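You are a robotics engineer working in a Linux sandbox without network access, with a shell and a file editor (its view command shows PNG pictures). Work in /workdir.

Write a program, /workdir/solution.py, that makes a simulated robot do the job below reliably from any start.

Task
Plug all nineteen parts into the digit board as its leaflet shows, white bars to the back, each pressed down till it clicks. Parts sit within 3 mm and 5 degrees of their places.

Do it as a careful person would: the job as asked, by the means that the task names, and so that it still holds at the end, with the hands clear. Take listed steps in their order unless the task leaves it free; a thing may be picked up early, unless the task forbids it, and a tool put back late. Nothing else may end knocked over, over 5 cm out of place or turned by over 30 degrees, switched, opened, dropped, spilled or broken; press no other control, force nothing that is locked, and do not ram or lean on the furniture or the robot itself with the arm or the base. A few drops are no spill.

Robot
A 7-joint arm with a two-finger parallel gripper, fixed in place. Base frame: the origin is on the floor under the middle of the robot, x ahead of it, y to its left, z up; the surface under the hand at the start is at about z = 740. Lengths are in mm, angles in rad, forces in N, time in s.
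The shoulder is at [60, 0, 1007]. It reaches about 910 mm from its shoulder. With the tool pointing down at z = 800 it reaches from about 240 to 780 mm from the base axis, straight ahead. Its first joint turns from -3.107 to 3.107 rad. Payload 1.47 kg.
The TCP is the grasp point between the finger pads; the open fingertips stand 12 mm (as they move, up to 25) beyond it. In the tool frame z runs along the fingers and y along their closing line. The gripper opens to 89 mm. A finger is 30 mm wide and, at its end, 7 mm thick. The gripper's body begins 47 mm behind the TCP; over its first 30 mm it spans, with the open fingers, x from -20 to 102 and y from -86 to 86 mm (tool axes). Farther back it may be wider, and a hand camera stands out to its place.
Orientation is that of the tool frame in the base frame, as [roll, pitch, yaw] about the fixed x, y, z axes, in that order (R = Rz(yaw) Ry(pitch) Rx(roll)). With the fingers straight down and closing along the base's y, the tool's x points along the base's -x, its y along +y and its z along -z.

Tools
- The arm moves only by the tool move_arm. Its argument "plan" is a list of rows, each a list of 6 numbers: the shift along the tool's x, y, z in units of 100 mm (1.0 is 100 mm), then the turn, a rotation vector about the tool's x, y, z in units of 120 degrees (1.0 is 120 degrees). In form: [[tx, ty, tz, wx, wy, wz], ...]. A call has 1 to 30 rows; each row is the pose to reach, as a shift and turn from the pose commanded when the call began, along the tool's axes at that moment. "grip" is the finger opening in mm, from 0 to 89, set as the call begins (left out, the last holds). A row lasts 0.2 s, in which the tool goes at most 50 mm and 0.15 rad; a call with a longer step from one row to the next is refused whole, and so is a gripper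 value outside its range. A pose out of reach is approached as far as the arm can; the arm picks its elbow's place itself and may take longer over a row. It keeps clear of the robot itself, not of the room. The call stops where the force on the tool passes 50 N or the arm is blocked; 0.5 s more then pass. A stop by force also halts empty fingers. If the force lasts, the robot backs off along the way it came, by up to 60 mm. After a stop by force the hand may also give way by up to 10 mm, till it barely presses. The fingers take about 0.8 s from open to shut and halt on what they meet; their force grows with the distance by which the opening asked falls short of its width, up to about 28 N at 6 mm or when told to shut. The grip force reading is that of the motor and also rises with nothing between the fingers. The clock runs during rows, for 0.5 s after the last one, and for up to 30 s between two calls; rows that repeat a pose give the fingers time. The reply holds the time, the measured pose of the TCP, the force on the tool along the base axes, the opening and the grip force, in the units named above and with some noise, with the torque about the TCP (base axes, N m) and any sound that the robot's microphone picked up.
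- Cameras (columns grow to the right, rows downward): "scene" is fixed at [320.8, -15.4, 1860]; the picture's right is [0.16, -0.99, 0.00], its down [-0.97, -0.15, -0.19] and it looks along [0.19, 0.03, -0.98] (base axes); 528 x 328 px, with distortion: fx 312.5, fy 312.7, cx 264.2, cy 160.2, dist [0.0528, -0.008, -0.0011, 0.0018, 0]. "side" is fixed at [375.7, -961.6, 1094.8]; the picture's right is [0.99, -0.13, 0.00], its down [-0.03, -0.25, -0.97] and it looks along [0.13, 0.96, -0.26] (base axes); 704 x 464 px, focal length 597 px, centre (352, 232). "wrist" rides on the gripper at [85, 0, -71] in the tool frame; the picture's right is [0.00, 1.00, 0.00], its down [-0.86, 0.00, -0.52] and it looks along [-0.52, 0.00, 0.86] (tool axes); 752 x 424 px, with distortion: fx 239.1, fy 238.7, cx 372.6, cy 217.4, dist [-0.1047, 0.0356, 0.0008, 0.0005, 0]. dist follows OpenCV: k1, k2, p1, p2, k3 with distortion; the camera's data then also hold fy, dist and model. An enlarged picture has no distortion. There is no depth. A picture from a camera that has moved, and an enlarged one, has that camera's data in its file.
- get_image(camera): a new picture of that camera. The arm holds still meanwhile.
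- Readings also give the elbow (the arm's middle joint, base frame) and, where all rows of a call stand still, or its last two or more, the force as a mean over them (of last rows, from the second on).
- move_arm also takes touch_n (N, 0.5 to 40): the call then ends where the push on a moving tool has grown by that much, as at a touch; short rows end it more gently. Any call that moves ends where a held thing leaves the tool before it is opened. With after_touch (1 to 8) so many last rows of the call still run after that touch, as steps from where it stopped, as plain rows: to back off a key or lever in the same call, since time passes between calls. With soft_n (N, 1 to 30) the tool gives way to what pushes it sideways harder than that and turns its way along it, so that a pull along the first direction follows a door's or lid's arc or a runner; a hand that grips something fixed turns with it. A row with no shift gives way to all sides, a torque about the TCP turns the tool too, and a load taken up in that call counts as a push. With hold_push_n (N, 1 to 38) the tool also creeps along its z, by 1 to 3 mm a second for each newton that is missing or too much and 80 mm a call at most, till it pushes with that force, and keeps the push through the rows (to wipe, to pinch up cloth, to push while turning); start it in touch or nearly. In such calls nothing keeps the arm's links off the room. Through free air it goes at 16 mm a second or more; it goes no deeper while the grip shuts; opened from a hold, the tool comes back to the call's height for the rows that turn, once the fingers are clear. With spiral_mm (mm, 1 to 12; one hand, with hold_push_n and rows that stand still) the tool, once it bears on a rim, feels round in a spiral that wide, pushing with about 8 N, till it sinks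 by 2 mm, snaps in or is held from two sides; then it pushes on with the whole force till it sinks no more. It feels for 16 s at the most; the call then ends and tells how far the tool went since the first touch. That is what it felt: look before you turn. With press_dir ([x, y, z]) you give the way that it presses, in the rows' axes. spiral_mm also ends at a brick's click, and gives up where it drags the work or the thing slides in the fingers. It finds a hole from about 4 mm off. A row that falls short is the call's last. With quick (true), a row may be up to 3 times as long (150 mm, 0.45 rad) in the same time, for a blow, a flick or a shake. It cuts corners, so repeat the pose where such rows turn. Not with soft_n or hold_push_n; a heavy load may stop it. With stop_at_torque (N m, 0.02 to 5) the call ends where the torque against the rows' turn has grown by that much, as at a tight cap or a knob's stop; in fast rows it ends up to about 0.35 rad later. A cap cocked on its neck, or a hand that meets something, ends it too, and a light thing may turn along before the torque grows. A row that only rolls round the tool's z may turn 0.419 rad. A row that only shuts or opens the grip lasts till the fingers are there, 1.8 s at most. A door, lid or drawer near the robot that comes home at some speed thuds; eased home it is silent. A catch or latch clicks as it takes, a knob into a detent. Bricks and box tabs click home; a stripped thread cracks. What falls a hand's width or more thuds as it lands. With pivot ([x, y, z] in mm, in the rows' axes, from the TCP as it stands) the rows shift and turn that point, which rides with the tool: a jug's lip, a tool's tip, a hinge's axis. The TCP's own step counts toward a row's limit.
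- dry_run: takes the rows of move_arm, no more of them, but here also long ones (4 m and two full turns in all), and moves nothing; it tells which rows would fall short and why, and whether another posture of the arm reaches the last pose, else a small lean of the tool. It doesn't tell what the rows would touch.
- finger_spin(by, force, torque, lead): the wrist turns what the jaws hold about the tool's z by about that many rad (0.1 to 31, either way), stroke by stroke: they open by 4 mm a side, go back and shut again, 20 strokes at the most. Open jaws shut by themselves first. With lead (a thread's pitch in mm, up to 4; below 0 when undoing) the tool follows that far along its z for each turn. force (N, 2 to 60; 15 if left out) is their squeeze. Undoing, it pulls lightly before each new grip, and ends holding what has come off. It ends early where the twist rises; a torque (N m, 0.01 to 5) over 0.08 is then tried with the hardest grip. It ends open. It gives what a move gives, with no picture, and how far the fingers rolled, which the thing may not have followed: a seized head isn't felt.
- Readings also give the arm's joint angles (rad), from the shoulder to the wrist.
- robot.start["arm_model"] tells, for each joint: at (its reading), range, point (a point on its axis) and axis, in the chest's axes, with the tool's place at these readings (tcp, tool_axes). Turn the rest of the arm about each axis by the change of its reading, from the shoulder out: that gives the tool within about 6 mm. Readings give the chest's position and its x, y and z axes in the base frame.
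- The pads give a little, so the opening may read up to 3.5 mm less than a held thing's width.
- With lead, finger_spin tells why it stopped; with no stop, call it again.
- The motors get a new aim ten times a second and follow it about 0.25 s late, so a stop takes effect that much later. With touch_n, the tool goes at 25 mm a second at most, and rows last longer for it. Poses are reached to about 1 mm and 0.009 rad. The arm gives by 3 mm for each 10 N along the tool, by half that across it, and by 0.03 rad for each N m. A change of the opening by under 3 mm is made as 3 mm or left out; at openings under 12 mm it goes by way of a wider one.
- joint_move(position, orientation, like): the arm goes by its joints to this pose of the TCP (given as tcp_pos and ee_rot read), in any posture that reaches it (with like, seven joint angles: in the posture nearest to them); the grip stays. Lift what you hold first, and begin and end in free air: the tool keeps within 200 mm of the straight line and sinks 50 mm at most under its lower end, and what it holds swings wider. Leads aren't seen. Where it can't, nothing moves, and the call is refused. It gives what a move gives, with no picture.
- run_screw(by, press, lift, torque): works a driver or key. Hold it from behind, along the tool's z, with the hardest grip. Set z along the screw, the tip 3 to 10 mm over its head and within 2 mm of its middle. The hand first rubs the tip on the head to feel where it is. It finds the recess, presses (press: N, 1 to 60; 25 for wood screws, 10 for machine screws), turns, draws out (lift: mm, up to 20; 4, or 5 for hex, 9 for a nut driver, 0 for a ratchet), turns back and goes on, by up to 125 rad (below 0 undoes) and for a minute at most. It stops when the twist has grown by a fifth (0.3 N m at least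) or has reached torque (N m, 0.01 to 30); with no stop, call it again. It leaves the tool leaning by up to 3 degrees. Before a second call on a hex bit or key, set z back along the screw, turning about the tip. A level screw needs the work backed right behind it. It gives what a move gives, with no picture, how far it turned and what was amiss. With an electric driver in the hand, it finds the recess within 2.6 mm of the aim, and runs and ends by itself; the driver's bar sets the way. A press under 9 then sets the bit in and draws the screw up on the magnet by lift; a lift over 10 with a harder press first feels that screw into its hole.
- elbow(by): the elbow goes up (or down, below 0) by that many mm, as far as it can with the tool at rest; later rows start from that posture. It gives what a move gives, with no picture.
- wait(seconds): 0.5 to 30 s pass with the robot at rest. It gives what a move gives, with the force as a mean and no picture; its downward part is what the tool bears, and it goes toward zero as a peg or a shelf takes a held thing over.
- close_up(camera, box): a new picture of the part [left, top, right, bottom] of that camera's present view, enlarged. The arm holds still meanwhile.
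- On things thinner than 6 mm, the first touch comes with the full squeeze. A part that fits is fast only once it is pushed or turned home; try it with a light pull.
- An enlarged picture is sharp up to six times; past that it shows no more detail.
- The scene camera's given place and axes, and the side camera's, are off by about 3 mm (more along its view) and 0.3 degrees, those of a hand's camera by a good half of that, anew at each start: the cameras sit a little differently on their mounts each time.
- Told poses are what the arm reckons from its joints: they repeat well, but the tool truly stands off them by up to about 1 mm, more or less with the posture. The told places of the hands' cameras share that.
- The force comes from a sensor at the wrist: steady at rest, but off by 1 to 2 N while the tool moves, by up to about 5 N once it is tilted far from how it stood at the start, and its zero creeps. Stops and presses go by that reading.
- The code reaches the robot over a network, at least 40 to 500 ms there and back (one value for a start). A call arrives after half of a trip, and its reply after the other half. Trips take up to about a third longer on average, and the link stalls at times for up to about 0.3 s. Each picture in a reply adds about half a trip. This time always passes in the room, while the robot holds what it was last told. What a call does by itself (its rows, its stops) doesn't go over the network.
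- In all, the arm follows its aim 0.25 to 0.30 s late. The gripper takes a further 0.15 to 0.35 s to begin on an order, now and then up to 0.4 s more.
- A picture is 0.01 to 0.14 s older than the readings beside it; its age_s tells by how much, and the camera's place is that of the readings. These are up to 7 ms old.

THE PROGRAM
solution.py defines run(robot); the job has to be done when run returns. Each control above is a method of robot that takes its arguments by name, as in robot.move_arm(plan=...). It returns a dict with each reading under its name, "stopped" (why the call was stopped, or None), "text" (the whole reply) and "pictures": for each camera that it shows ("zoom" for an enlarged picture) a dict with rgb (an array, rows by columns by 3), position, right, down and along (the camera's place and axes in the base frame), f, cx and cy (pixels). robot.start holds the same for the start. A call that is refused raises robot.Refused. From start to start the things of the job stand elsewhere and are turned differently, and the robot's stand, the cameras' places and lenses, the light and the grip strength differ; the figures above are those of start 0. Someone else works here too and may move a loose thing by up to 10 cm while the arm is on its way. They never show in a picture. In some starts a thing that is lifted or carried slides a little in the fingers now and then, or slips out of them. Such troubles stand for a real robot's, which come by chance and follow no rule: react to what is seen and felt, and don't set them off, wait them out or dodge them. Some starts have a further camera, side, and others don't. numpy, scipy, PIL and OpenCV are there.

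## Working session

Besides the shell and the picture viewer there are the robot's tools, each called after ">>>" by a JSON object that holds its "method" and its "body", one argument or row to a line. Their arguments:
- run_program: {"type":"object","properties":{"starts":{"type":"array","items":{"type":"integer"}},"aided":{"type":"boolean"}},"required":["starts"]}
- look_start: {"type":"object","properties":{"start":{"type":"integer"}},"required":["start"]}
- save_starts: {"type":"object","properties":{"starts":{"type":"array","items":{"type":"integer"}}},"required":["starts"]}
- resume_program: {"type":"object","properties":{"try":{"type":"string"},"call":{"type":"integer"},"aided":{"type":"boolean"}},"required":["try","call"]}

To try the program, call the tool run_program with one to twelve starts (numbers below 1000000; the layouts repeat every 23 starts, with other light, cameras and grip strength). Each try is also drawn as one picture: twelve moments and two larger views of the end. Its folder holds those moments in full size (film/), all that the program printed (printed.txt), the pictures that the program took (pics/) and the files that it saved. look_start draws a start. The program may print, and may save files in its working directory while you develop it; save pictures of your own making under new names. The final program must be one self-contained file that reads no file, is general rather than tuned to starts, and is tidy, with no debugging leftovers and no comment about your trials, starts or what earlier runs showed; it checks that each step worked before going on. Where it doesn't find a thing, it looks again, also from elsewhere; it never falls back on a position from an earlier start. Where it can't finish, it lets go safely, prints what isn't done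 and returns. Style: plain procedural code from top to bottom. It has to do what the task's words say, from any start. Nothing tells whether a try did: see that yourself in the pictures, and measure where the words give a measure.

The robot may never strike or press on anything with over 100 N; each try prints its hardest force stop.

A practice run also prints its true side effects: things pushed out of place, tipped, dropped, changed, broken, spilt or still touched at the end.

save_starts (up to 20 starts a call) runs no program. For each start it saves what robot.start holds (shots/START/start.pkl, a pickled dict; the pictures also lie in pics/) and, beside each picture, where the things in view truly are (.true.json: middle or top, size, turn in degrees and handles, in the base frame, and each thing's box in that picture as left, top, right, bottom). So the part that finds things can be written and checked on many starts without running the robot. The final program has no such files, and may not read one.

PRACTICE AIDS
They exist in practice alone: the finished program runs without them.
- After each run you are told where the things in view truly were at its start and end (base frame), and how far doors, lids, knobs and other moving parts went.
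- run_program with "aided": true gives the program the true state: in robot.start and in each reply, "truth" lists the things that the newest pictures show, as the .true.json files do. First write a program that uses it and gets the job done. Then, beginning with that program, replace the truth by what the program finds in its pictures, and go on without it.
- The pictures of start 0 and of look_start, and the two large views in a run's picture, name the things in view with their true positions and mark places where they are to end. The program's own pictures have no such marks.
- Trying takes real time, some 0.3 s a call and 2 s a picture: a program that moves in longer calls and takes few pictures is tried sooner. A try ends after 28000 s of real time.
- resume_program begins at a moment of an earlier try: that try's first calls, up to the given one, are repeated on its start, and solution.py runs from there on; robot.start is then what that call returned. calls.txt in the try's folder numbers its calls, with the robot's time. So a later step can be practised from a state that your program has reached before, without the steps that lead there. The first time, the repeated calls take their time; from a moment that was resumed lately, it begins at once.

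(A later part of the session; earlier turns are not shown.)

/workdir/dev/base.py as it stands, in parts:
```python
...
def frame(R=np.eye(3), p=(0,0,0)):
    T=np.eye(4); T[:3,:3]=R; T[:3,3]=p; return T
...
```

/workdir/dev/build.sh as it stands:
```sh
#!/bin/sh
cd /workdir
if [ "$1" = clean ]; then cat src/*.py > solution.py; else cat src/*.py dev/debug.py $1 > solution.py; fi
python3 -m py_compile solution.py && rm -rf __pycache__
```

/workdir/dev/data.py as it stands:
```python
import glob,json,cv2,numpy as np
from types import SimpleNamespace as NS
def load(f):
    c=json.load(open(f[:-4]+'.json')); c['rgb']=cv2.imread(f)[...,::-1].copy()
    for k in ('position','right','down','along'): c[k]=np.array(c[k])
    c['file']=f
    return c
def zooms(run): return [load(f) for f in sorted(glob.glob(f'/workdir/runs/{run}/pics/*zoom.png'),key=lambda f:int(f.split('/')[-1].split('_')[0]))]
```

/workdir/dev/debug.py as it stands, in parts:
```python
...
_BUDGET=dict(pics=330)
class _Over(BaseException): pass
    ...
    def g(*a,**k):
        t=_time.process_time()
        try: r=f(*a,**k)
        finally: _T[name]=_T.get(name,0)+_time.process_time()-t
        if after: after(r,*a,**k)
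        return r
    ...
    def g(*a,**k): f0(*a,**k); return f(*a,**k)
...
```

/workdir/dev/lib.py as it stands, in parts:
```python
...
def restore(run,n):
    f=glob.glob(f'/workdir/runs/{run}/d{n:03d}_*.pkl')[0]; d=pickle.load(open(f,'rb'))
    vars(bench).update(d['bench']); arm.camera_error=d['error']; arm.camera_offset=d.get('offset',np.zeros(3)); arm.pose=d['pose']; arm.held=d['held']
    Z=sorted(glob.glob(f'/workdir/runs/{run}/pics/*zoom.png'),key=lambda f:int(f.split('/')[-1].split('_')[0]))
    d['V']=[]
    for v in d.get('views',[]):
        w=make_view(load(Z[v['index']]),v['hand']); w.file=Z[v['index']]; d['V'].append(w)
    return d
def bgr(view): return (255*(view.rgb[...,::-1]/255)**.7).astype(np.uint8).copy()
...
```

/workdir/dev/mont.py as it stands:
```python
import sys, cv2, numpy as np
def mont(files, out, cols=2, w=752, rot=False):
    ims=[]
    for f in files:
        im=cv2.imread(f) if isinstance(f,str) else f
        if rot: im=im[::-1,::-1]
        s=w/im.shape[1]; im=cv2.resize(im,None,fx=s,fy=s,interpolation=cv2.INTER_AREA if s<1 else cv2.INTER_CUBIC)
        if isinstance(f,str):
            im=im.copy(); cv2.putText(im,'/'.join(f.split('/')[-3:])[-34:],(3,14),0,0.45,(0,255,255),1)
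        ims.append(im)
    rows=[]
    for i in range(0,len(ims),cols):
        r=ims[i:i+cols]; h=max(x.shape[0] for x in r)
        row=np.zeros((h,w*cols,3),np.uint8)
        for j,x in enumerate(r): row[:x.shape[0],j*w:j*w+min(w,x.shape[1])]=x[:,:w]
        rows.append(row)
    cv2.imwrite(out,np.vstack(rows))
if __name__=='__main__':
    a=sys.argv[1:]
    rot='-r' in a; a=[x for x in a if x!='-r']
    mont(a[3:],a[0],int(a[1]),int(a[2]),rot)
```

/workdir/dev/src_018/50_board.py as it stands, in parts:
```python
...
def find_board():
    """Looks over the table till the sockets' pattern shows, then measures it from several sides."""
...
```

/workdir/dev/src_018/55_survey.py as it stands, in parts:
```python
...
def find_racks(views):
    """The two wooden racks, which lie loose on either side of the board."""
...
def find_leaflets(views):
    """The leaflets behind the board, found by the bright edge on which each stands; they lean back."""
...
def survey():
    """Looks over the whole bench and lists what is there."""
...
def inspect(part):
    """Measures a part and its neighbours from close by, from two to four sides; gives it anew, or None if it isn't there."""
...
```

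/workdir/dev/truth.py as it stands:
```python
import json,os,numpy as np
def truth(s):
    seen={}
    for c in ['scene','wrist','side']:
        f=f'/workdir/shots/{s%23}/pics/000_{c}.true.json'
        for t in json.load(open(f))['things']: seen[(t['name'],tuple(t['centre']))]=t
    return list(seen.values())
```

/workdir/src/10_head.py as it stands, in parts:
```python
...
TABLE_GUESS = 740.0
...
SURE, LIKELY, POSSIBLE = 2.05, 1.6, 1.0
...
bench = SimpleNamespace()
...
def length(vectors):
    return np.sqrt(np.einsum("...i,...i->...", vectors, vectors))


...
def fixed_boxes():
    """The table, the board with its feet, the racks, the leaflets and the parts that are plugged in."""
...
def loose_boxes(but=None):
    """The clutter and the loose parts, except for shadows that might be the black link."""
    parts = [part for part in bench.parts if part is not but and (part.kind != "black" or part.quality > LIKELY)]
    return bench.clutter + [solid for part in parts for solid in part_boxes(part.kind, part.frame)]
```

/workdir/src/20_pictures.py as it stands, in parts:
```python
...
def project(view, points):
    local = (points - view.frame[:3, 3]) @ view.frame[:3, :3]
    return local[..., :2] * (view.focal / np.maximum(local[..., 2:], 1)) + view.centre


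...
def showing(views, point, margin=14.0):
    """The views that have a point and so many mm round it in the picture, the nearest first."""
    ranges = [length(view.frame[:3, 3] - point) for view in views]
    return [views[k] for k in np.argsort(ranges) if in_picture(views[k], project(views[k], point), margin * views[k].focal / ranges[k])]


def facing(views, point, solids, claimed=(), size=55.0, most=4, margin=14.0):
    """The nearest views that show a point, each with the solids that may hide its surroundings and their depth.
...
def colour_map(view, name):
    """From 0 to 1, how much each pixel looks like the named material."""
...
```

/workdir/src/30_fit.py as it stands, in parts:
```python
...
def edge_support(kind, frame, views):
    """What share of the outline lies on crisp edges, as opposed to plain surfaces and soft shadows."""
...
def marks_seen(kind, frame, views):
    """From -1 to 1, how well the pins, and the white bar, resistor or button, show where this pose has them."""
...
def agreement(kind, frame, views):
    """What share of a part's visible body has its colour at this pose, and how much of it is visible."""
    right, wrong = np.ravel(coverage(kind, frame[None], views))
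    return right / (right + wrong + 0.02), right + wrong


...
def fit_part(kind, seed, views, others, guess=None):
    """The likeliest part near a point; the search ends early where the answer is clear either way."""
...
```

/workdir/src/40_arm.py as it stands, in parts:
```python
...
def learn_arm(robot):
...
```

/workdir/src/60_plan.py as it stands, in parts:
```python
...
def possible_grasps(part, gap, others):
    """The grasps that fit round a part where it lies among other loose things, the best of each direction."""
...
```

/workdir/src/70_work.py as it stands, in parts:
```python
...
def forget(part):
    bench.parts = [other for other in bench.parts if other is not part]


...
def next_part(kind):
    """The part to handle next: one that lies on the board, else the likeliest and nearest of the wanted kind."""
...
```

View /tmp/o.png

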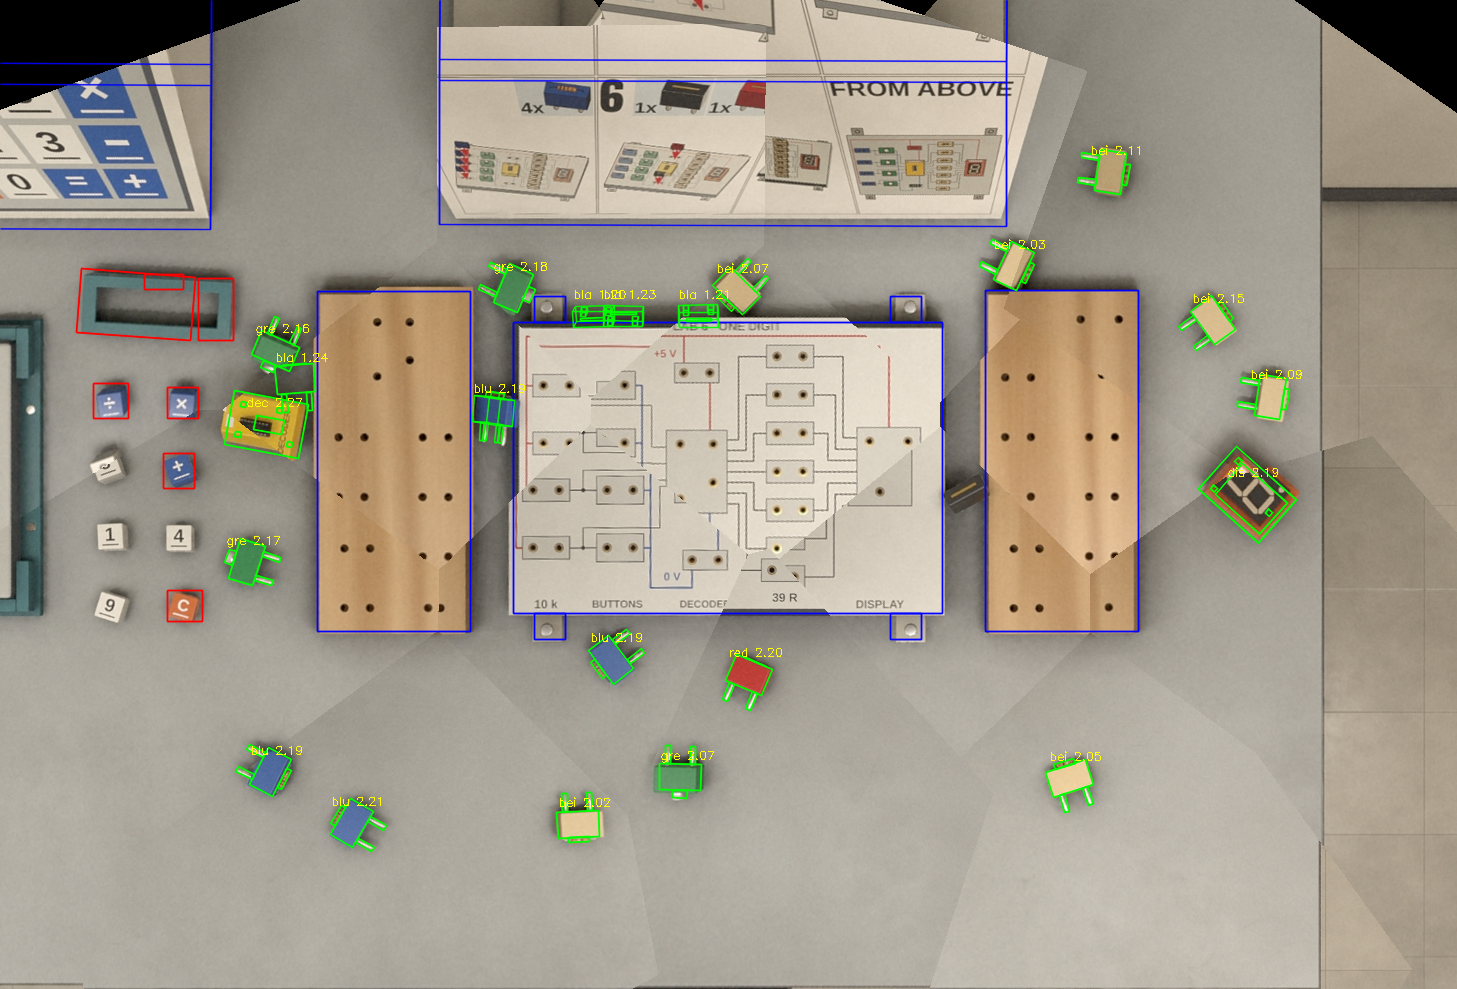

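```bash
cd /workdir/dev; export OMP_NUM_THREADS=1; cat > v3.py <<'EOF'
from lib import *
run=sys.argv[1]; d=restore(run,int(sys.argv[2])); V=d['V']
bench.leaflets=find_leaflets(V); bench.racks=[]; bench.racks=find_racks(V)
pt=np.array(eval(sys.argv[3]),float); rows=[]
for v in showing(V,pt)[:6]:
    c=project(v,pt); h=int(60*v.focal/length(v.frame[:3,3]-pt))
    a=cv2.getRectSubPix(bgr(v),(2*h,2*h),tuple(map(float,c))); b=cv2.getRectSubPix((colour_map(v,'black')*255).astype(np.uint8),(2*h,2*h),tuple(map(float,c)))
    rows.append(np.vstack([cv2.resize(a,(250,250)),cv2.cvtColor(cv2.resize(b,(250,250)),cv2.COLOR_GRAY2BGR)]))
    print(v.frame[:3,3].round())
cv2.imwrite('/tmp/o.png',np.hstack(rows))
for i in range(3):
    near=facing(V,pt,fixed_boxes()); p=fit_part('black',pt,near,[]); print(p.middle,p.quality,p.frame[2,:3],agreement('black',p.frame,near),edge_support('black',p.frame,near),marks_seen('black',p.frame,near))
EOF
python3 v3.py 019_start7 1 "(567,-271,760)"
```

```text
[ 487. -240. 1079.]
[ 636. -388. 1079.]
[ 636. -117. 1079.]
[ 487. -495. 1080.]
[ 336. -385. 1080.]
[ 575.79 -269.42  755.62] 0.928579353298609 [-0.72  0.06 -0.69] (np.float64(0.8128252741238707), np.float64(1.1266475282609463)) 0.3472844932539635 -0.5788260351980632
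[ 575.72 -269.48  754.73] 0.925276568193466 [ 0.75 -0.07 -0.66] (np.float64(0.8046530170528551), np.float64(1.1306132227182388)) 0.4060089742951334 -0.7134635578863063
[ 576.49 -268.31  752.24] 0.9422080292334538 [ 0.92 -0.02 -0.39] (np.float64(0.8198733469714486), np.float64(1.1006401907652617)) 0.37645172040359226 -0.6352925953539679
```

View /tmp/o.png

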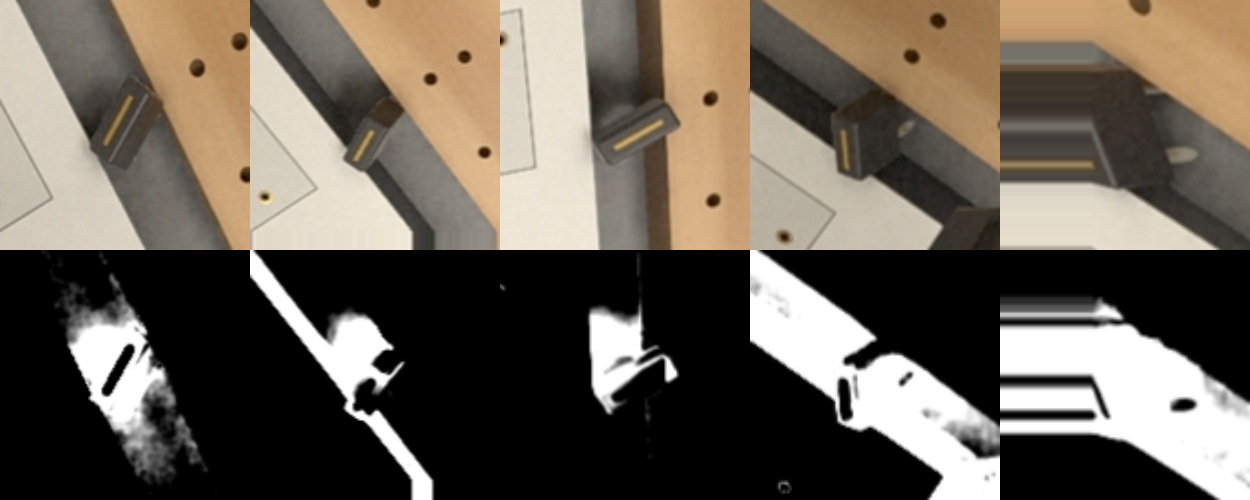

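```bash
cd /workdir; head -8 runs/019_start6/printed.txt | cut -c1-250; grep -m3 -E "^board|survey" runs/018_start6/printed.txt | cut -c1-250; head -40 runs/019_start6/calls.txt | tr '\n' ';'; cat > dev/extra.py <<'EOF'
_BUDGET['pics']=50
def _hard(robot):
    vars(bench).update(table=TABLE_GUESS, leaflets=[], racks=[], plugged=[], parts=[], clutter=[], stale=True)
    learn_arm(robot); find_board(); survey()
    from collections import Counter
    print('COUNT',dict(Counter(p.kind for p in bench.parts if p.quality>LIKELY)))
    for p in bench.parts:
        if p.quality<LIKELY: continue
        c=min([g.cost for g in possible_grasps(p,4.5,loose_boxes(p))],default=99)
        if c>6: c=min([c]+[g.cost for g in possible_grasps(p,2.5,loose_boxes(p))])
        if c>4: print('  g',p.kind,p.middle.round(),p.frame[2,:3],round(p.quality,2),round(c,1))
    for _ in range(2):
        cand=next_part('black')
        if cand is None: break
        part=inspect(cand)
        if part and part.quality>1.8: break
        forget(part)
_run=_hard
EOF
sh dev/build.sh dev/extra.py
```

```text
wall start 1798388198.0153568
board [589.12 109.72 763.58] 0.76 [-1.06  1.   -0.31] [-0.17  1.44 -1.9 ] [146.72 140.   121.71]
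   REFUSED it found no way there; nothing moved [ 279. -145. 1001.] [-0.58 -0.85  0.    2.64 -0.    1.26  0.  ] from [568.  93. 941.] [ 0.18  0.24 -0.    1.8   0.    1.19 -0.02]
  trace [ 279. -145. 1001.]
  survey d1 14 2 2 5 dec1.6 bei1.7 bei1.7 bei1.6 bei1.8 bei1.6 bei1.8 gre1.8 gre1.9 gre1.7 blu1.9 blu1.7 red1.9 bla1.7 blu1.6 dis1.5 gre1.5 bei1.3 bla1.3 blu1.2 bla1.2
COUNT {'decoder': 1, 'beige': 6, 'green': 3, 'blue': 2, 'red': 1, 'black': 1}
  g decoder [407. 173. 764.] [-0. -0.  1.] 1.64 0.6
  g beige [ 816. -207.  753.] [ 0.83 -0.55  0.07] 1.74 99
board [589.37 109.82 763.63] 0.06 [-1.07  1.06 -0.18] [-0.59  0.71 -2.08] [146.78 140.   121.71]
  survey d1 13 2 1 8 dis2.2 dec2.2 bei2.1 bei2.0 bei2.2 bei1.9 bei2.2 bei2.0 bei2.1 gre2.2 gre2.1 gre2.0 gre1.9 blu2.2 blu2.1 blu2.1 blu2.2 red2.1 bla2.1 bla1.4 bla1.3 bla1.1 bla1.1 bla1.0
  survey d18 14 2 2 6 bei2.1 bei2.1 bei2.0 bei2.1 bei2.1 bei2.1 gre2.2 gre2.2 gre2.1 gre2.0 blu2.3 blu2.2 blu2.3 blu2.2 red2.2 bla1.8 bei2.1 bla1.4 bla1.3 bla1.0
1 3.9 s joint_move;2 4.0 s close_up;3 6.2 s joint_move;4 6.3 s close_up;5 8.8 s joint_move;6 8.9 s close_up;7 12.9 s joint_move;8 13.0 s close_up;9 15.5 s joint_move;10 15.6 s close_up;11 17.6 s joint_move;12 17.6 s close_up;13 21.6 s move_arm;14 21.7 s close_up;15 24.1 s joint_move;16 24.2 s close_up;17 26.6 s joint_move;18 26.7 s close_up;19 29.2 s joint_move;20 29.3 s close_up;21 31.6 s joint_move;22 31.7 s close_up;23 33.3 s joint_move;24 33.4 s close_up;25 35.1 s joint_move;26 35.2 s close_up;27 36.5 s joint_move;28 38.1 s wait;29 38.2 s close_up;30 40.5 s joint_move;31 42.1 s wait;32 42.2 s close_up;33 44.8 s joint_move;34 44.9 s close_up;35 46.5 s joint_move;36 46.6 s close_up;37 48.0 s joint_move;38 48.0 s close_up;39 49.5 s joint_move;40 49.5 s close_up;
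```

>>> {"method": "run_program", "body": {
  "starts": [24,25,26,27,31,32]
}}

```text
start 24: the program ran to its end; ended at 93 s after 51 calls; force stops 0; side effects: none; picture: runs/020_start24/film.png
truly, at the start (base frame, mm): decoder block middle [554.0, 474.0, 760.0], turned -179.0 degrees; display block middle [539.0, -269.0, 760.0], turned 84.0 degrees; beige resistor block middle [783.0, 383.0, 747.0], turned 135.0 degrees; beige resistor block middle [624.0, -286.0, 747.0], turned 16.0 degrees; beige resistor block middle [751.0, -104.0, 747.0], turned 175.0 degrees; beige resistor block middle [730.0, 2.0, 747.0], turned -2.0 degrees; beige resistor block middle [340.0, -32.0, 747.0], turned 56.0 degrees; beige resistor block middle [542.0, -241.0, 747.0], turned 3.0 degrees; beige resistor block middle [414.0, -107.0, 747.0], turned 179.0 degrees; green button block middle [348.0, 46.0, 749.0], turned 47.0 degrees; blue resistor block middle [429.0, 420.0, 747.0], turned 93.0 degrees; green button block middle [448.0, 172.0, 749.0], turned 175.0 degrees; blue resistor block middle [351.0, 278.0, 747.0], turned -23.0 degrees; green button block middle [416.0, 67.0, 749.0], turned 151.0 degrees; blue resistor block middle [378.0, 400.0, 747.0], turned -97.0 degrees; green button block middle [513.0, -72.0, 754.0], turned 0.0 degrees
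truly, at the end (base frame, mm): decoder block middle [554.0, 474.0, 760.0], turned -179.0 degrees; display block middle [539.0, -269.0, 760.0], turned 84.0 degrees; beige resistor block middle [783.0, 383.0, 747.0], turned 135.0 degrees; beige resistor block middle [624.0, -286.0, 747.0], turned 16.0 degrees; beige resistor block middle [751.0, -104.0, 747.0], turned 175.0 degrees; beige resistor block middle [730.0, 2.0, 747.0], turned -2.0 degrees; beige resistor block middle [340.0, -32.0, 747.0], turned 56.0 degrees; beige resistor block middle [542.0, -241.0, 747.0], turned 3.0 degrees; beige resistor block middle [414.0, -107.0, 747.0], turned 179.0 degrees; green button block middle [348.0, 46.0, 749.0], turned 47.0 degrees; blue resistor block middle [429.0, 420.0, 747.0], turned 93.0 degrees; green button block middle [448.0, 172.0, 749.0], turned 175.0 degrees; blue resistor block middle [351.0, 278.0, 747.0], turned -23.0 degrees; green button block middle [416.0, 67.0, 749.0], turned 151.0 degrees; blue resistor block middle [378.0, 400.0, 747.0], turned -97.0 degrees; green button block middle [513.0, -72.0, 754.0], turned 0.0 degrees
wall start 1798389022.1971502
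board [590.06 110.96 764.13] -0.08 [-1.55 -0.7   0.07] [-1.01 -0.95  0.35] [140.56 140.   127.67]
   REFUSED it found no way there; nothing moved [ 273. -141. 1002.] [-0.59 -0.88 -0.    2.65  0.    1.28 -0.  ] from [566.  91. 942.] [ 0.21  0.23 -0.04  1.81  0.01  1.18 -0.03]
  trace [ 273. -141. 1002.]
  survey d1 14 2 2 6 dis2.1 dec2.2 bei2.1 bei2.1 bei2.2 bei2.1 bei2.0 bei2.1 bei1.8 gre2.2 gre2.2 gre2.2 gre1.9 blu2.1 blu2.2 blu2.1 blu2.1 red2.1 bla1.9 bla1.2 bla1.1
COUNT {'display': 1, 'decoder': 1, 'beige': 7, 'green': 4, 'blue': 4, 'red': 1, 'black': 1}
  g beige [787. 388. 747.] [-1.   -0.07  0.06] 2.16 99
  g beige [751. -98. 747.] [-1. -0.  0.] 2.09 99
  g beige [730.  -2. 747.] [-1. -0.  0.] 2.11 99
  g green [448. 177. 749.] [-1.  0. -0.] 2.23 5.8
  close d2 2v black [ 351. -169.  746.] q1.88 -> [ 351.4 -168.8  746. ] q2.08 up[ 1.   -0.07 -0.06]
END 0 {'calls': 25, 'pics': 22, 'n': 2, 't': 92.7} {'viewpoints': 2, 'travel': 1, 'photograph': 0, 'find_board': 2, 'read_survey': 32, 'read_close_ups': 1} wall 221.14300870895386 rss 442

start 25: the program ran to its end; ended at 105 s after 50 calls; force stops 0; side effects: none; picture: runs/020_start25/film.png
truly, at the start (base frame, mm): decoder block middle [760.0, 178.0, 763.0], turned -81.0 degrees; display block middle [682.0, -466.0, 760.0], turned 53.0 degrees; beige resistor block middle [368.0, -49.0, 747.0], turned 49.0 degrees; beige resistor block middle [374.0, -130.0, 747.0], turned 8.0 degrees; beige resistor block middle [737.0, -59.0, 747.0], turned -2.0 degrees; beige resistor block middle [720.0, -255.0, 747.0], turned -9.0 degrees; beige resistor block middle [309.0, -289.0, 747.0], turned -74.0 degrees; beige resistor block middle [377.0, -373.0, 747.0], turned 126.0 degrees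; beige resistor block middle [805.0, -366.0, 747.0], turned -29.0 degrees; green button block middle [356.0, 235.0, 749.0], turned 54.0 degrees; blue resistor block middle [415.0, 169.0, 747.0], turned -115.0 degrees; green button block middle [333.0, 69.0, 749.0], turned -6.0 degrees; blue resistor block middle [400.0, 17.0, 747.0], turned 78.0 degrees; green button block middle [389.0, 98.0, 749.0], turned 81.0 degrees; blue resistor block middle [723.0, 72.0, 747.0], turned 179.0 degrees; green button block middle [599.0, -443.0, 749.0], turned 8.0 degrees
truly, at the end (base frame, mm): decoder block middle [760.0, 178.0, 763.0], turned -81.0 degrees; display block middle [682.0, -466.0, 760.0], turned 53.0 degrees; beige resistor block middle [368.0, -49.0, 747.0], turned 49.0 degrees; beige resistor block middle [374.0, -130.0, 747.0], turned 8.0 degrees; beige resistor block middle [737.0, -59.0, 747.0], turned -2.0 degrees; beige resistor block middle [720.0, -255.0, 747.0], turned -9.0 degrees; beige resistor block middle [309.0, -289.0, 747.0], turned -74.0 degrees; beige resistor block middle [377.0, -373.0, 747.0], turned 126.0 degrees; beige resistor block middle [805.0, -366.0, 747.0], turned -29.0 degrees; green button block middle [356.0, 235.0, 749.0], turned 54.0 degrees; blue resistor block middle [415.0, 169.0, 747.0], turned -115.0 degrees; green button block middle [333.0, 69.0, 749.0], turned -6.0 degrees; blue resistor block middle [400.0, 17.0, 747.0], turned 78.0 degrees; green button block middle [389.0, 98.0, 749.0], turned 81.0 degrees; blue resistor block middle [723.0, 72.0, 747.0], turned 179.0 degrees; green button block middle [599.0, -443.0, 749.0], turned 8.0 degrees
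wall start 1798389006.6876345
board [589.4  -89.68 763.55] 0.07 [-1.34  0.69  0.41] [-0.09  1.76 -3.21] [154.36 140.   121.73]
  survey d1 14 2 2 9 dis2.1 dec2.3 bei2.1 bei2.0 bei2.1 bei2.0 bei2.0 bei2.1 bei2.1 gre2.2 gre2.2 gre2.2 gre2.1 blu2.2 blu2.1 blu2.2 blu2.2 red2.1 bla2.1 bla1.3
COUNT {'display': 1, 'decoder': 1, 'beige': 7, 'green': 4, 'blue': 4, 'red': 1, 'black': 1}
  g beige [ 802. -371.  747.] [-1.  0. -0.] 2.15 99
  g beige [736. -64. 747.] [ 1. -0.  0.] 2.05 4.3
  g beige [ 718. -260.  747.] [-1. -0.  0.] 2.05 99
  g blue [722.  77. 747.] [-1. -0. -0.] 2.2 99
  close d2 2v black [ 404. -234.  744.] q2.11 -> [ 404.4 -234.2  746. ] q2.07 up[ 0.99 -0.05 -0.1 ]
END 0 {'calls': 22, 'pics': 22, 'n': 2, 't': 104.8} {'viewpoints': 2, 'travel': 1, 'photograph': 1, 'find_board': 3, 'read_survey': 28, 'read_close_ups': 2} wall 226.99646282196045 rss 442

start 26: the program ran to its end; ended at 86 s after 49 calls; force stops 0; side effects: none; picture: runs/020_start26/film.png
truly, at the start (base frame, mm): decoder block middle [680.0, 167.0, 766.0], turned -90.0 degrees; display block middle [442.0, -488.0, 760.0], turned 72.0 degrees; beige resistor block middle [435.0, 268.0, 747.0], turned -85.0 degrees; beige resistor block middle [313.0, -313.0, 747.0], turned 115.0 degrees; beige resistor block middle [360.0, -168.0, 747.0], turned 60.0 degrees; beige resistor block middle [436.0, -420.0, 747.0], turned 1.0 degrees; beige resistor block middle [439.0, -209.0, 747.0], turned -2.0 degrees; beige resistor block middle [765.0, -417.0, 747.0], turned 179.0 degrees; beige resistor block middle [647.0, -464.0, 747.0], turned -163.0 degrees; green button block middle [382.0, -4.0, 749.0], turned -179.0 degrees; blue resistor block middle [410.0, 90.0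, 747.0], turned -57.0 degrees; green button block middle [758.0, 164.0, 749.0], turned 94.0 degrees; blue resistor block middle [658.0, 272.0, 747.0], turned -25.0 degrees; green button block middle [743.0, 72.0, 749.0], turned -13.0 degrees; blue resistor block middle [735.0, -122.0, 747.0], turned 38.0 degrees; green button block middle [417.0, -128.0, 749.0], turned -171.0 degrees
truly, at the end (base frame, mm): decoder block middle [680.0, 167.0, 766.0], turned -90.0 degrees; display block middle [442.0, -488.0, 760.0], turned 72.0 degrees; beige resistor block middle [435.0, 268.0, 747.0], turned -85.0 degrees; beige resistor block middle [313.0, -313.0, 747.0], turned 115.0 degrees; beige resistor block middle [360.0, -168.0, 747.0], turned 60.0 degrees; beige resistor block middle [436.0, -420.0, 747.0], turned 1.0 degrees; beige resistor block middle [439.0, -209.0, 747.0], turned -2.0 degrees; beige resistor block middle [765.0, -417.0, 747.0], turned 179.0 degrees; beige resistor block middle [647.0, -464.0, 747.0], turned -163.0 degrees; green button block middle [382.0, -4.0, 749.0], turned -179.0 degrees; blue resistor block middle [410.0, 90.0, 747.0], turned -57.0 degrees; green button block middle [758.0, 164.0, 749.0], turned 94.0 degrees; blue resistor block middle [658.0, 272.0, 747.0], turned -25.0 degrees; green button block middle [743.0, 72.0, 749.0], turned -13.0 degrees; blue resistor block middle [735.0, -122.0, 747.0], turned 38.0 degrees; green button block middle [417.0, -128.0, 749.0], turned -171.0 degrees
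wall start 1798389006.734137
board [588.82 -90.42 763.5 ] -0.18 [1.6  1.57 0.21] [-0.82 -0.03 -0.42] [155.41 140.   118.49]
   REFUSED it found no way there; nothing moved [ 269.  -85. 1002.] [-0.38 -1.01  0.    2.71 -0.    1.36  0.01] from [ 294. -322. 1002.] [-0.91 -0.33 -0.03  2.29 -0.01  1.09  0.01]
  trace [ 269.  -85. 1002.]
  survey d1 14 2 2 10 dis2.1 dec2.3 bei2.2 bei2.1 bei2.2 bei2.1 bei2.1 bei2.1 bei2.1 gre2.3 gre2.2 gre2.1 blu2.2 blu2.2 blu2.2 blu2.2 red2.0 bla2.0 bla1.1
COUNT {'display': 1, 'decoder': 1, 'beige': 7, 'green': 3, 'blue': 4, 'red': 1, 'black': 1}
  g beige [ 763. -424.  746.] [-1.  0.  0.] 2.25 99
  close d2 2v black [ 409. -292.  744.] q2.01 -> [ 408.5 -292.   744.9] q2.15 up[-1.    0.03 -0.03]
END 0 {'calls': 23, 'pics': 22, 'n': 2, 't': 85.9} {'viewpoints': 2, 'travel': 1, 'photograph': 1, 'find_board': 2, 'read_survey': 34, 'read_close_ups': 2} wall 223.09381127357483 rss 444

start 27: the program ran to its end; ended at 126 s after 56 calls; force stops 0; side effects: none; picture: runs/020_start27/film.png
truly, at the start (base frame, mm): decoder block middle [306.0, 470.0, 760.0], turned 68.0 degrees; display block middle [569.0, -154.0, 760.0], turned 58.0 degrees; beige resistor block middle [531.0, 393.0, 761.0], turned -89.0 degrees; beige resistor block middle [756.0, 2.0, 747.0], turned -62.0 degrees; beige resistor block middle [413.0, -18.0, 747.0], turned 53.0 degrees; beige resistor block middle [426.0, -101.0, 747.0], turned 132.0 degrees; beige resistor block middle [339.0, -54.0, 747.0], turned 83.0 degrees; beige resistor block middle [421.0, 170.0, 747.0], turned -152.0 degrees; beige resistor block middle [816.0, -28.0, 747.0], turned 111.0 degrees; green button block middle [520.0, 575.0, 749.0], turned -65.0 degrees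; blue resistor block middle [307.0, 358.0, 747.0], turned -13.0 degrees; green button block middle [395.0, 259.0, 749.0], turned 117.0 degrees; blue resistor block middle [414.0, 329.0, 747.0], turned 140.0 degrees; green button block middle [729.0, 220.0, 749.0], turned 21.0 degrees; blue resistor block middle [390.0, 412.0, 747.0], turned -109.0 degrees; green button block middle [354.0, 56.0, 749.0], turned 81.0 degrees
truly, at the end (base frame, mm): decoder block middle [306.0, 470.0, 760.0], turned 68.0 degrees; display block middle [569.0, -154.0, 760.0], turned 58.0 degrees; beige resistor block middle [531.0, 393.0, 761.0], turned -89.0 degrees; beige resistor block middle [756.0, 2.0, 747.0], turned -62.0 degrees; beige resistor block middle [413.0, -18.0, 747.0], turned 53.0 degrees; beige resistor block middle [426.0, -101.0, 747.0], turned 132.0 degrees; beige resistor block middle [339.0, -54.0, 747.0], turned 83.0 degrees; beige resistor block middle [421.0, 170.0, 747.0], turned -152.0 degrees; beige resistor block middle [816.0, -28.0, 747.0], turned 111.0 degrees; green button block middle [520.0, 575.0, 749.0], turned -65.0 degrees; blue resistor block middle [307.0, 358.0, 747.0], turned -13.0 degrees; green button block middle [395.0, 259.0, 749.0], turned 117.0 degrees; blue resistor block middle [414.0, 329.0, 747.0], turned 140.0 degrees; green button block middle [729.0, 220.0, 749.0], turned 21.0 degrees; blue resistor block middle [390.0, 412.0, 747.0], turned -109.0 degrees; green button block middle [354.0, 56.0, 749.0], turned 81.0 degrees
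wall start 1798389006.6947646
board [590.54 210.39 763.72] 0.1 [1.16 1.44 0.14] [-0.05 -0.35  2.91] [152.56 140.   125.73]
  survey d1 14 2 2 5 dis2.2 dec2.2 bei2.1 bei2.1 bei2.0 bei2.1 bei2.0 bei2.0 bei1.8 gre2.2 gre2.2 gre2.2 gre2.2 blu2.2 blu2.1 blu2.2 blu2.2 red2.1 bla1.3 bla1.3 bla1.2 bla1.2 bla1.2
COUNT {'display': 1, 'decoder': 1, 'beige': 7, 'green': 4, 'blue': 4, 'red': 1}
  g green [731. 216. 749.] [-1.  0.  0.] 2.17 6.1
  close d2 2v black [ 582. -124.  754.] q1.16 -> [ 580.3 -126.5  746.4] q1.16 up[-0.1  -0.02  1.  ]
  close d3 3v black [ 580. -126.  746.] q1.16 -> [ 585.  -128.1  748.5] q1.12 up[0.11 0.05 0.99]
  close d4 4v black [ 585. -128.  749.] q1.12 -> [ 584.  -127.5  748.2] q1.03 up[0.12 0.06 0.99]
  close d5 2v black [551. 390. 755.] q1.33 -> [549.6 389.6 753.2] q1.00 up[ 0.72  0.69 -0.05]
  close d6 3v black [550. 390. 753.] q1.00 -> [549.6 389.6 753.4] q1.06 up[ 0.72  0.69 -0.06]
  close d7 4v black [550. 390. 753.] q1.06 -> [549.5 388.4 743.7] q1.13 up[-1.    0.    0.07]
END 0 {'calls': 28, 'pics': 28, 'n': 7, 't': 125.6} {'viewpoints': 2, 'travel': 2, 'photograph': 1, 'find_board': 2, 'read_survey': 32, 'read_close_ups': 26} wall 272.80720949172974 rss 440

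start 31: the program ran to its end; ended at 95 s after 51 calls; force stops 0; side effects: none; picture: runs/020_start31/film.png
truly, at the start (base frame, mm): decoder block middle [335.0, 317.0, 760.0], turned 50.0 degrees; display block middle [375.0, -258.0, 760.0], turned -132.0 degrees; beige resistor block middle [644.0, 373.0, 747.0], turned 91.0 degrees; beige resistor block middle [652.0, -364.0, 747.0], turned 88.0 degrees; beige resistor block middle [583.0, -172.0, 751.0], turned -180.0 degrees; beige resistor block middle [824.0, -243.0, 747.0], turned 92.0 degrees; beige resistor block middle [752.0, -131.0, 747.0], turned 43.0 degrees; beige resistor block middle [521.0, -171.0, 751.0], turned -180.0 degrees; beige resistor block middle [725.0, -27.0, 747.0], turned -98.0 degrees; green button block middle [457.0, 155.0, 754.0], turned 0.0 degrees; blue resistor block middle [454.0, 100.0, 747.0], turned 36.0 degrees; green button block middle [578.0, 366.0, 749.0], turned 168.0 degrees; blue resistor block middle [447.0, -6.0, 747.0], turned 166.0 degrees; green button block middle [324.0, 192.0, 749.0], turned 27.0 degrees; blue resistor block middle [747.0, 57.0, 747.0], turned -33.0 degrees; green button block middle [826.0, -307.0, 749.0], turned 126.0 degrees
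truly, at the end (base frame, mm): decoder block middle [335.0, 317.0, 760.0], turned 50.0 degrees; display block middle [375.0, -258.0, 760.0], turned -132.0 degrees; beige resistor block middle [644.0, 373.0, 747.0], turned 91.0 degrees; beige resistor block middle [652.0, -364.0, 747.0], turned 88.0 degrees; beige resistor block middle [583.0, -172.0, 751.0], turned -180.0 degrees; beige resistor block middle [824.0, -243.0, 747.0], turned 92.0 degrees; beige resistor block middle [752.0, -131.0, 747.0], turned 43.0 degrees; beige resistor block middle [521.0, -171.0, 751.0], turned -180.0 degrees; beige resistor block middle [725.0, -27.0, 747.0], turned -98.0 degrees; green button block middle [457.0, 155.0, 754.0], turned 0.0 degrees; blue resistor block middle [454.0, 100.0, 747.0], turned 36.0 degrees; green button block middle [578.0, 366.0, 749.0], turned 168.0 degrees; blue resistor block middle [447.0, -6.0, 747.0], turned 166.0 degrees; green button block middle [324.0, 192.0, 749.0], turned 27.0 degrees; blue resistor block middle [747.0, 57.0, 747.0], turned -33.0 degrees; green button block middle [826.0, -307.0, 749.0], turned 126.0 degrees
wall start 1798389007.026812
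board [590.58   9.35 763.63] -0.35 [1.53 1.18 0.04] [ 1.15  0.78 -1.19] [149.03 140.   119.56]
  survey d1 14 2 2 5 dis2.1 dec2.0 bei2.2 bei2.1 bei2.2 bei2.2 bei2.1 bei1.8 bei1.9 gre2.1 gre2.1 gre2.1 gre2.1 blu2.0 blu2.2 blu2.2 blu2.2 red2.0 bla2.0
COUNT {'display': 1, 'decoder': 1, 'beige': 7, 'green': 4, 'blue': 4, 'red': 1, 'black': 1}
  g beige [ 830. -245.  747.] [-1.  0.  0.] 2.17 99
  g green [ 829. -307.  749.] [-1. -0.  0.] 2.08 99
  g blue [628. 191. 748.] [-0.98 -0.13  0.13] 1.97 99
  g blue [448.  -2. 747.] [-1.  0. -0.] 2.19 5.8
  g blue [458.  96. 747.] [-1.  0. -0.] 2.24 99
  close d2 2v black [345.  51. 746.] q2.04 -> [345.9  49.9 745.5] q2.16 up[0.99 0.1  0.  ]
END 0 {'calls': 24, 'pics': 22, 'n': 2, 't': 94.9} {'viewpoints': 2, 'travel': 1, 'photograph': 1, 'find_board': 3, 'read_survey': 30, 'read_close_ups': 1} wall 226.5303328037262 rss 446

start 32: the program ran to its end; ended at 111 s after 47 calls; force stops 0; side effects: none; picture: runs/020_start32/film.png
truly, at the start (base frame, mm): decoder block middle [680.0, 367.0, 766.0], turned -90.0 degrees; display block middle [656.0, -227.0, 764.0], turned -137.0 degrees; beige resistor block middle [486.0, 469.0, 747.0], turned 16.0 degrees; beige resistor block middle [398.0, -190.0, 747.0], turned -47.0 degrees; beige resistor block middle [297.0, 87.0, 747.0], turned 46.0 degrees; beige resistor block middle [683.0, -278.0, 747.0], turned 171.0 degrees; beige resistor block middle [732.0, 18.0, 747.0], turned -130.0 degrees; beige resistor block middle [491.0, -301.0, 747.0], turned -99.0 degrees; beige resistor block middle [823.0, -182.0, 747.0], turned -120.0 degrees; green button block middle [633.0, 292.0, 753.0], turned 0.0 degrees; blue resistor block middle [598.0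, 459.0, 747.0], turned 135.0 degrees; green button block middle [384.0, 219.0, 749.0], turned -139.0 degrees; blue resistor block middle [309.0, 270.0, 747.0], turned 119.0 degrees; green button block middle [796.0, 394.0, 749.0], turned 116.0 degrees; blue resistor block middle [374.0, 399.0, 747.0], turned 78.0 degrees; green button block middle [440.0, 51.0, 749.0], turned 61.0 degrees
truly, at the end (base frame, mm): decoder block middle [680.0, 367.0, 766.0], turned -90.0 degrees; display block middle [656.0, -227.0, 764.0], turned -137.0 degrees; beige resistor block middle [486.0, 469.0, 747.0], turned 16.0 degrees; beige resistor block middle [398.0, -190.0, 747.0], turned -47.0 degrees; beige resistor block middle [297.0, 87.0, 747.0], turned 46.0 degrees; beige resistor block middle [683.0, -278.0, 747.0], turned 171.0 degrees; beige resistor block middle [732.0, 18.0, 747.0], turned -130.0 degrees; beige resistor block middle [491.0, -301.0, 747.0], turned -99.0 degrees; beige resistor block middle [823.0, -182.0, 747.0], turned -120.0 degrees; green button block middle [633.0, 292.0, 753.0], turned 0.0 degrees; blue resistor block middle [598.0, 459.0, 747.0], turned 135.0 degrees; green button block middle [384.0, 219.0, 749.0], turned -139.0 degrees; blue resistor block middle [309.0, 270.0, 747.0], turned 119.0 degrees; green button block middle [796.0, 394.0, 749.0], turned 116.0 degrees; blue resistor block middle [374.0, 399.0, 747.0], turned 78.0 degrees; green button block middle [440.0, 51.0, 749.0], turned 61.0 degrees
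wall start 1798389022.4730148
board [589.53 110.34 764.06] 0.12 [ 0.46 -1.55  0.18] [ 1.15 -0.77  1.07] [142.86 140.   126.87]
   REFUSED it found no way there; nothing moved [ 275. -144. 1002.] [-0.59 -0.87 -0.    2.65  0.    1.27 -0.01] from [571.  91. 941.] [ 0.23  0.25 -0.06  1.78  0.01  1.2  -0.04]
  trace [ 275. -144. 1002.]
  survey d1 14 2 2 5 dis2.1 dec2.3 bei2.1 bei2.0 bei2.1 bei2.1 bei2.1 bei2.1 bei2.1 gre2.2 gre2.3 gre2.2 gre2.1 blu2.2 blu2.2 blu2.2 blu2.2 red2.1 bla2.1 bla1.1
COUNT {'display': 1, 'decoder': 1, 'beige': 7, 'green': 4, 'blue': 4, 'red': 1, 'black': 1}
  g beige [ 819. -179.  747.] [ 1.  0. -0.] 2.07 99
  g red [446. -85. 746.] [-1.  0.  0.] 2.13 5.8
  close d2 2v black [ 769. -251.  746.] q2.07 -> [ 768.3 -250.3  743.5] q2.18 up[ 1.  0. -0.]
END 0 {'calls': 22, 'pics': 22, 'n': 2, 't': 110.0} {'viewpoints': 2, 'travel': 1, 'photograph': 1, 'find_board': 2, 'read_survey': 28, 'read_close_ups': 1} wall 216.2603635787964 rss 445
```

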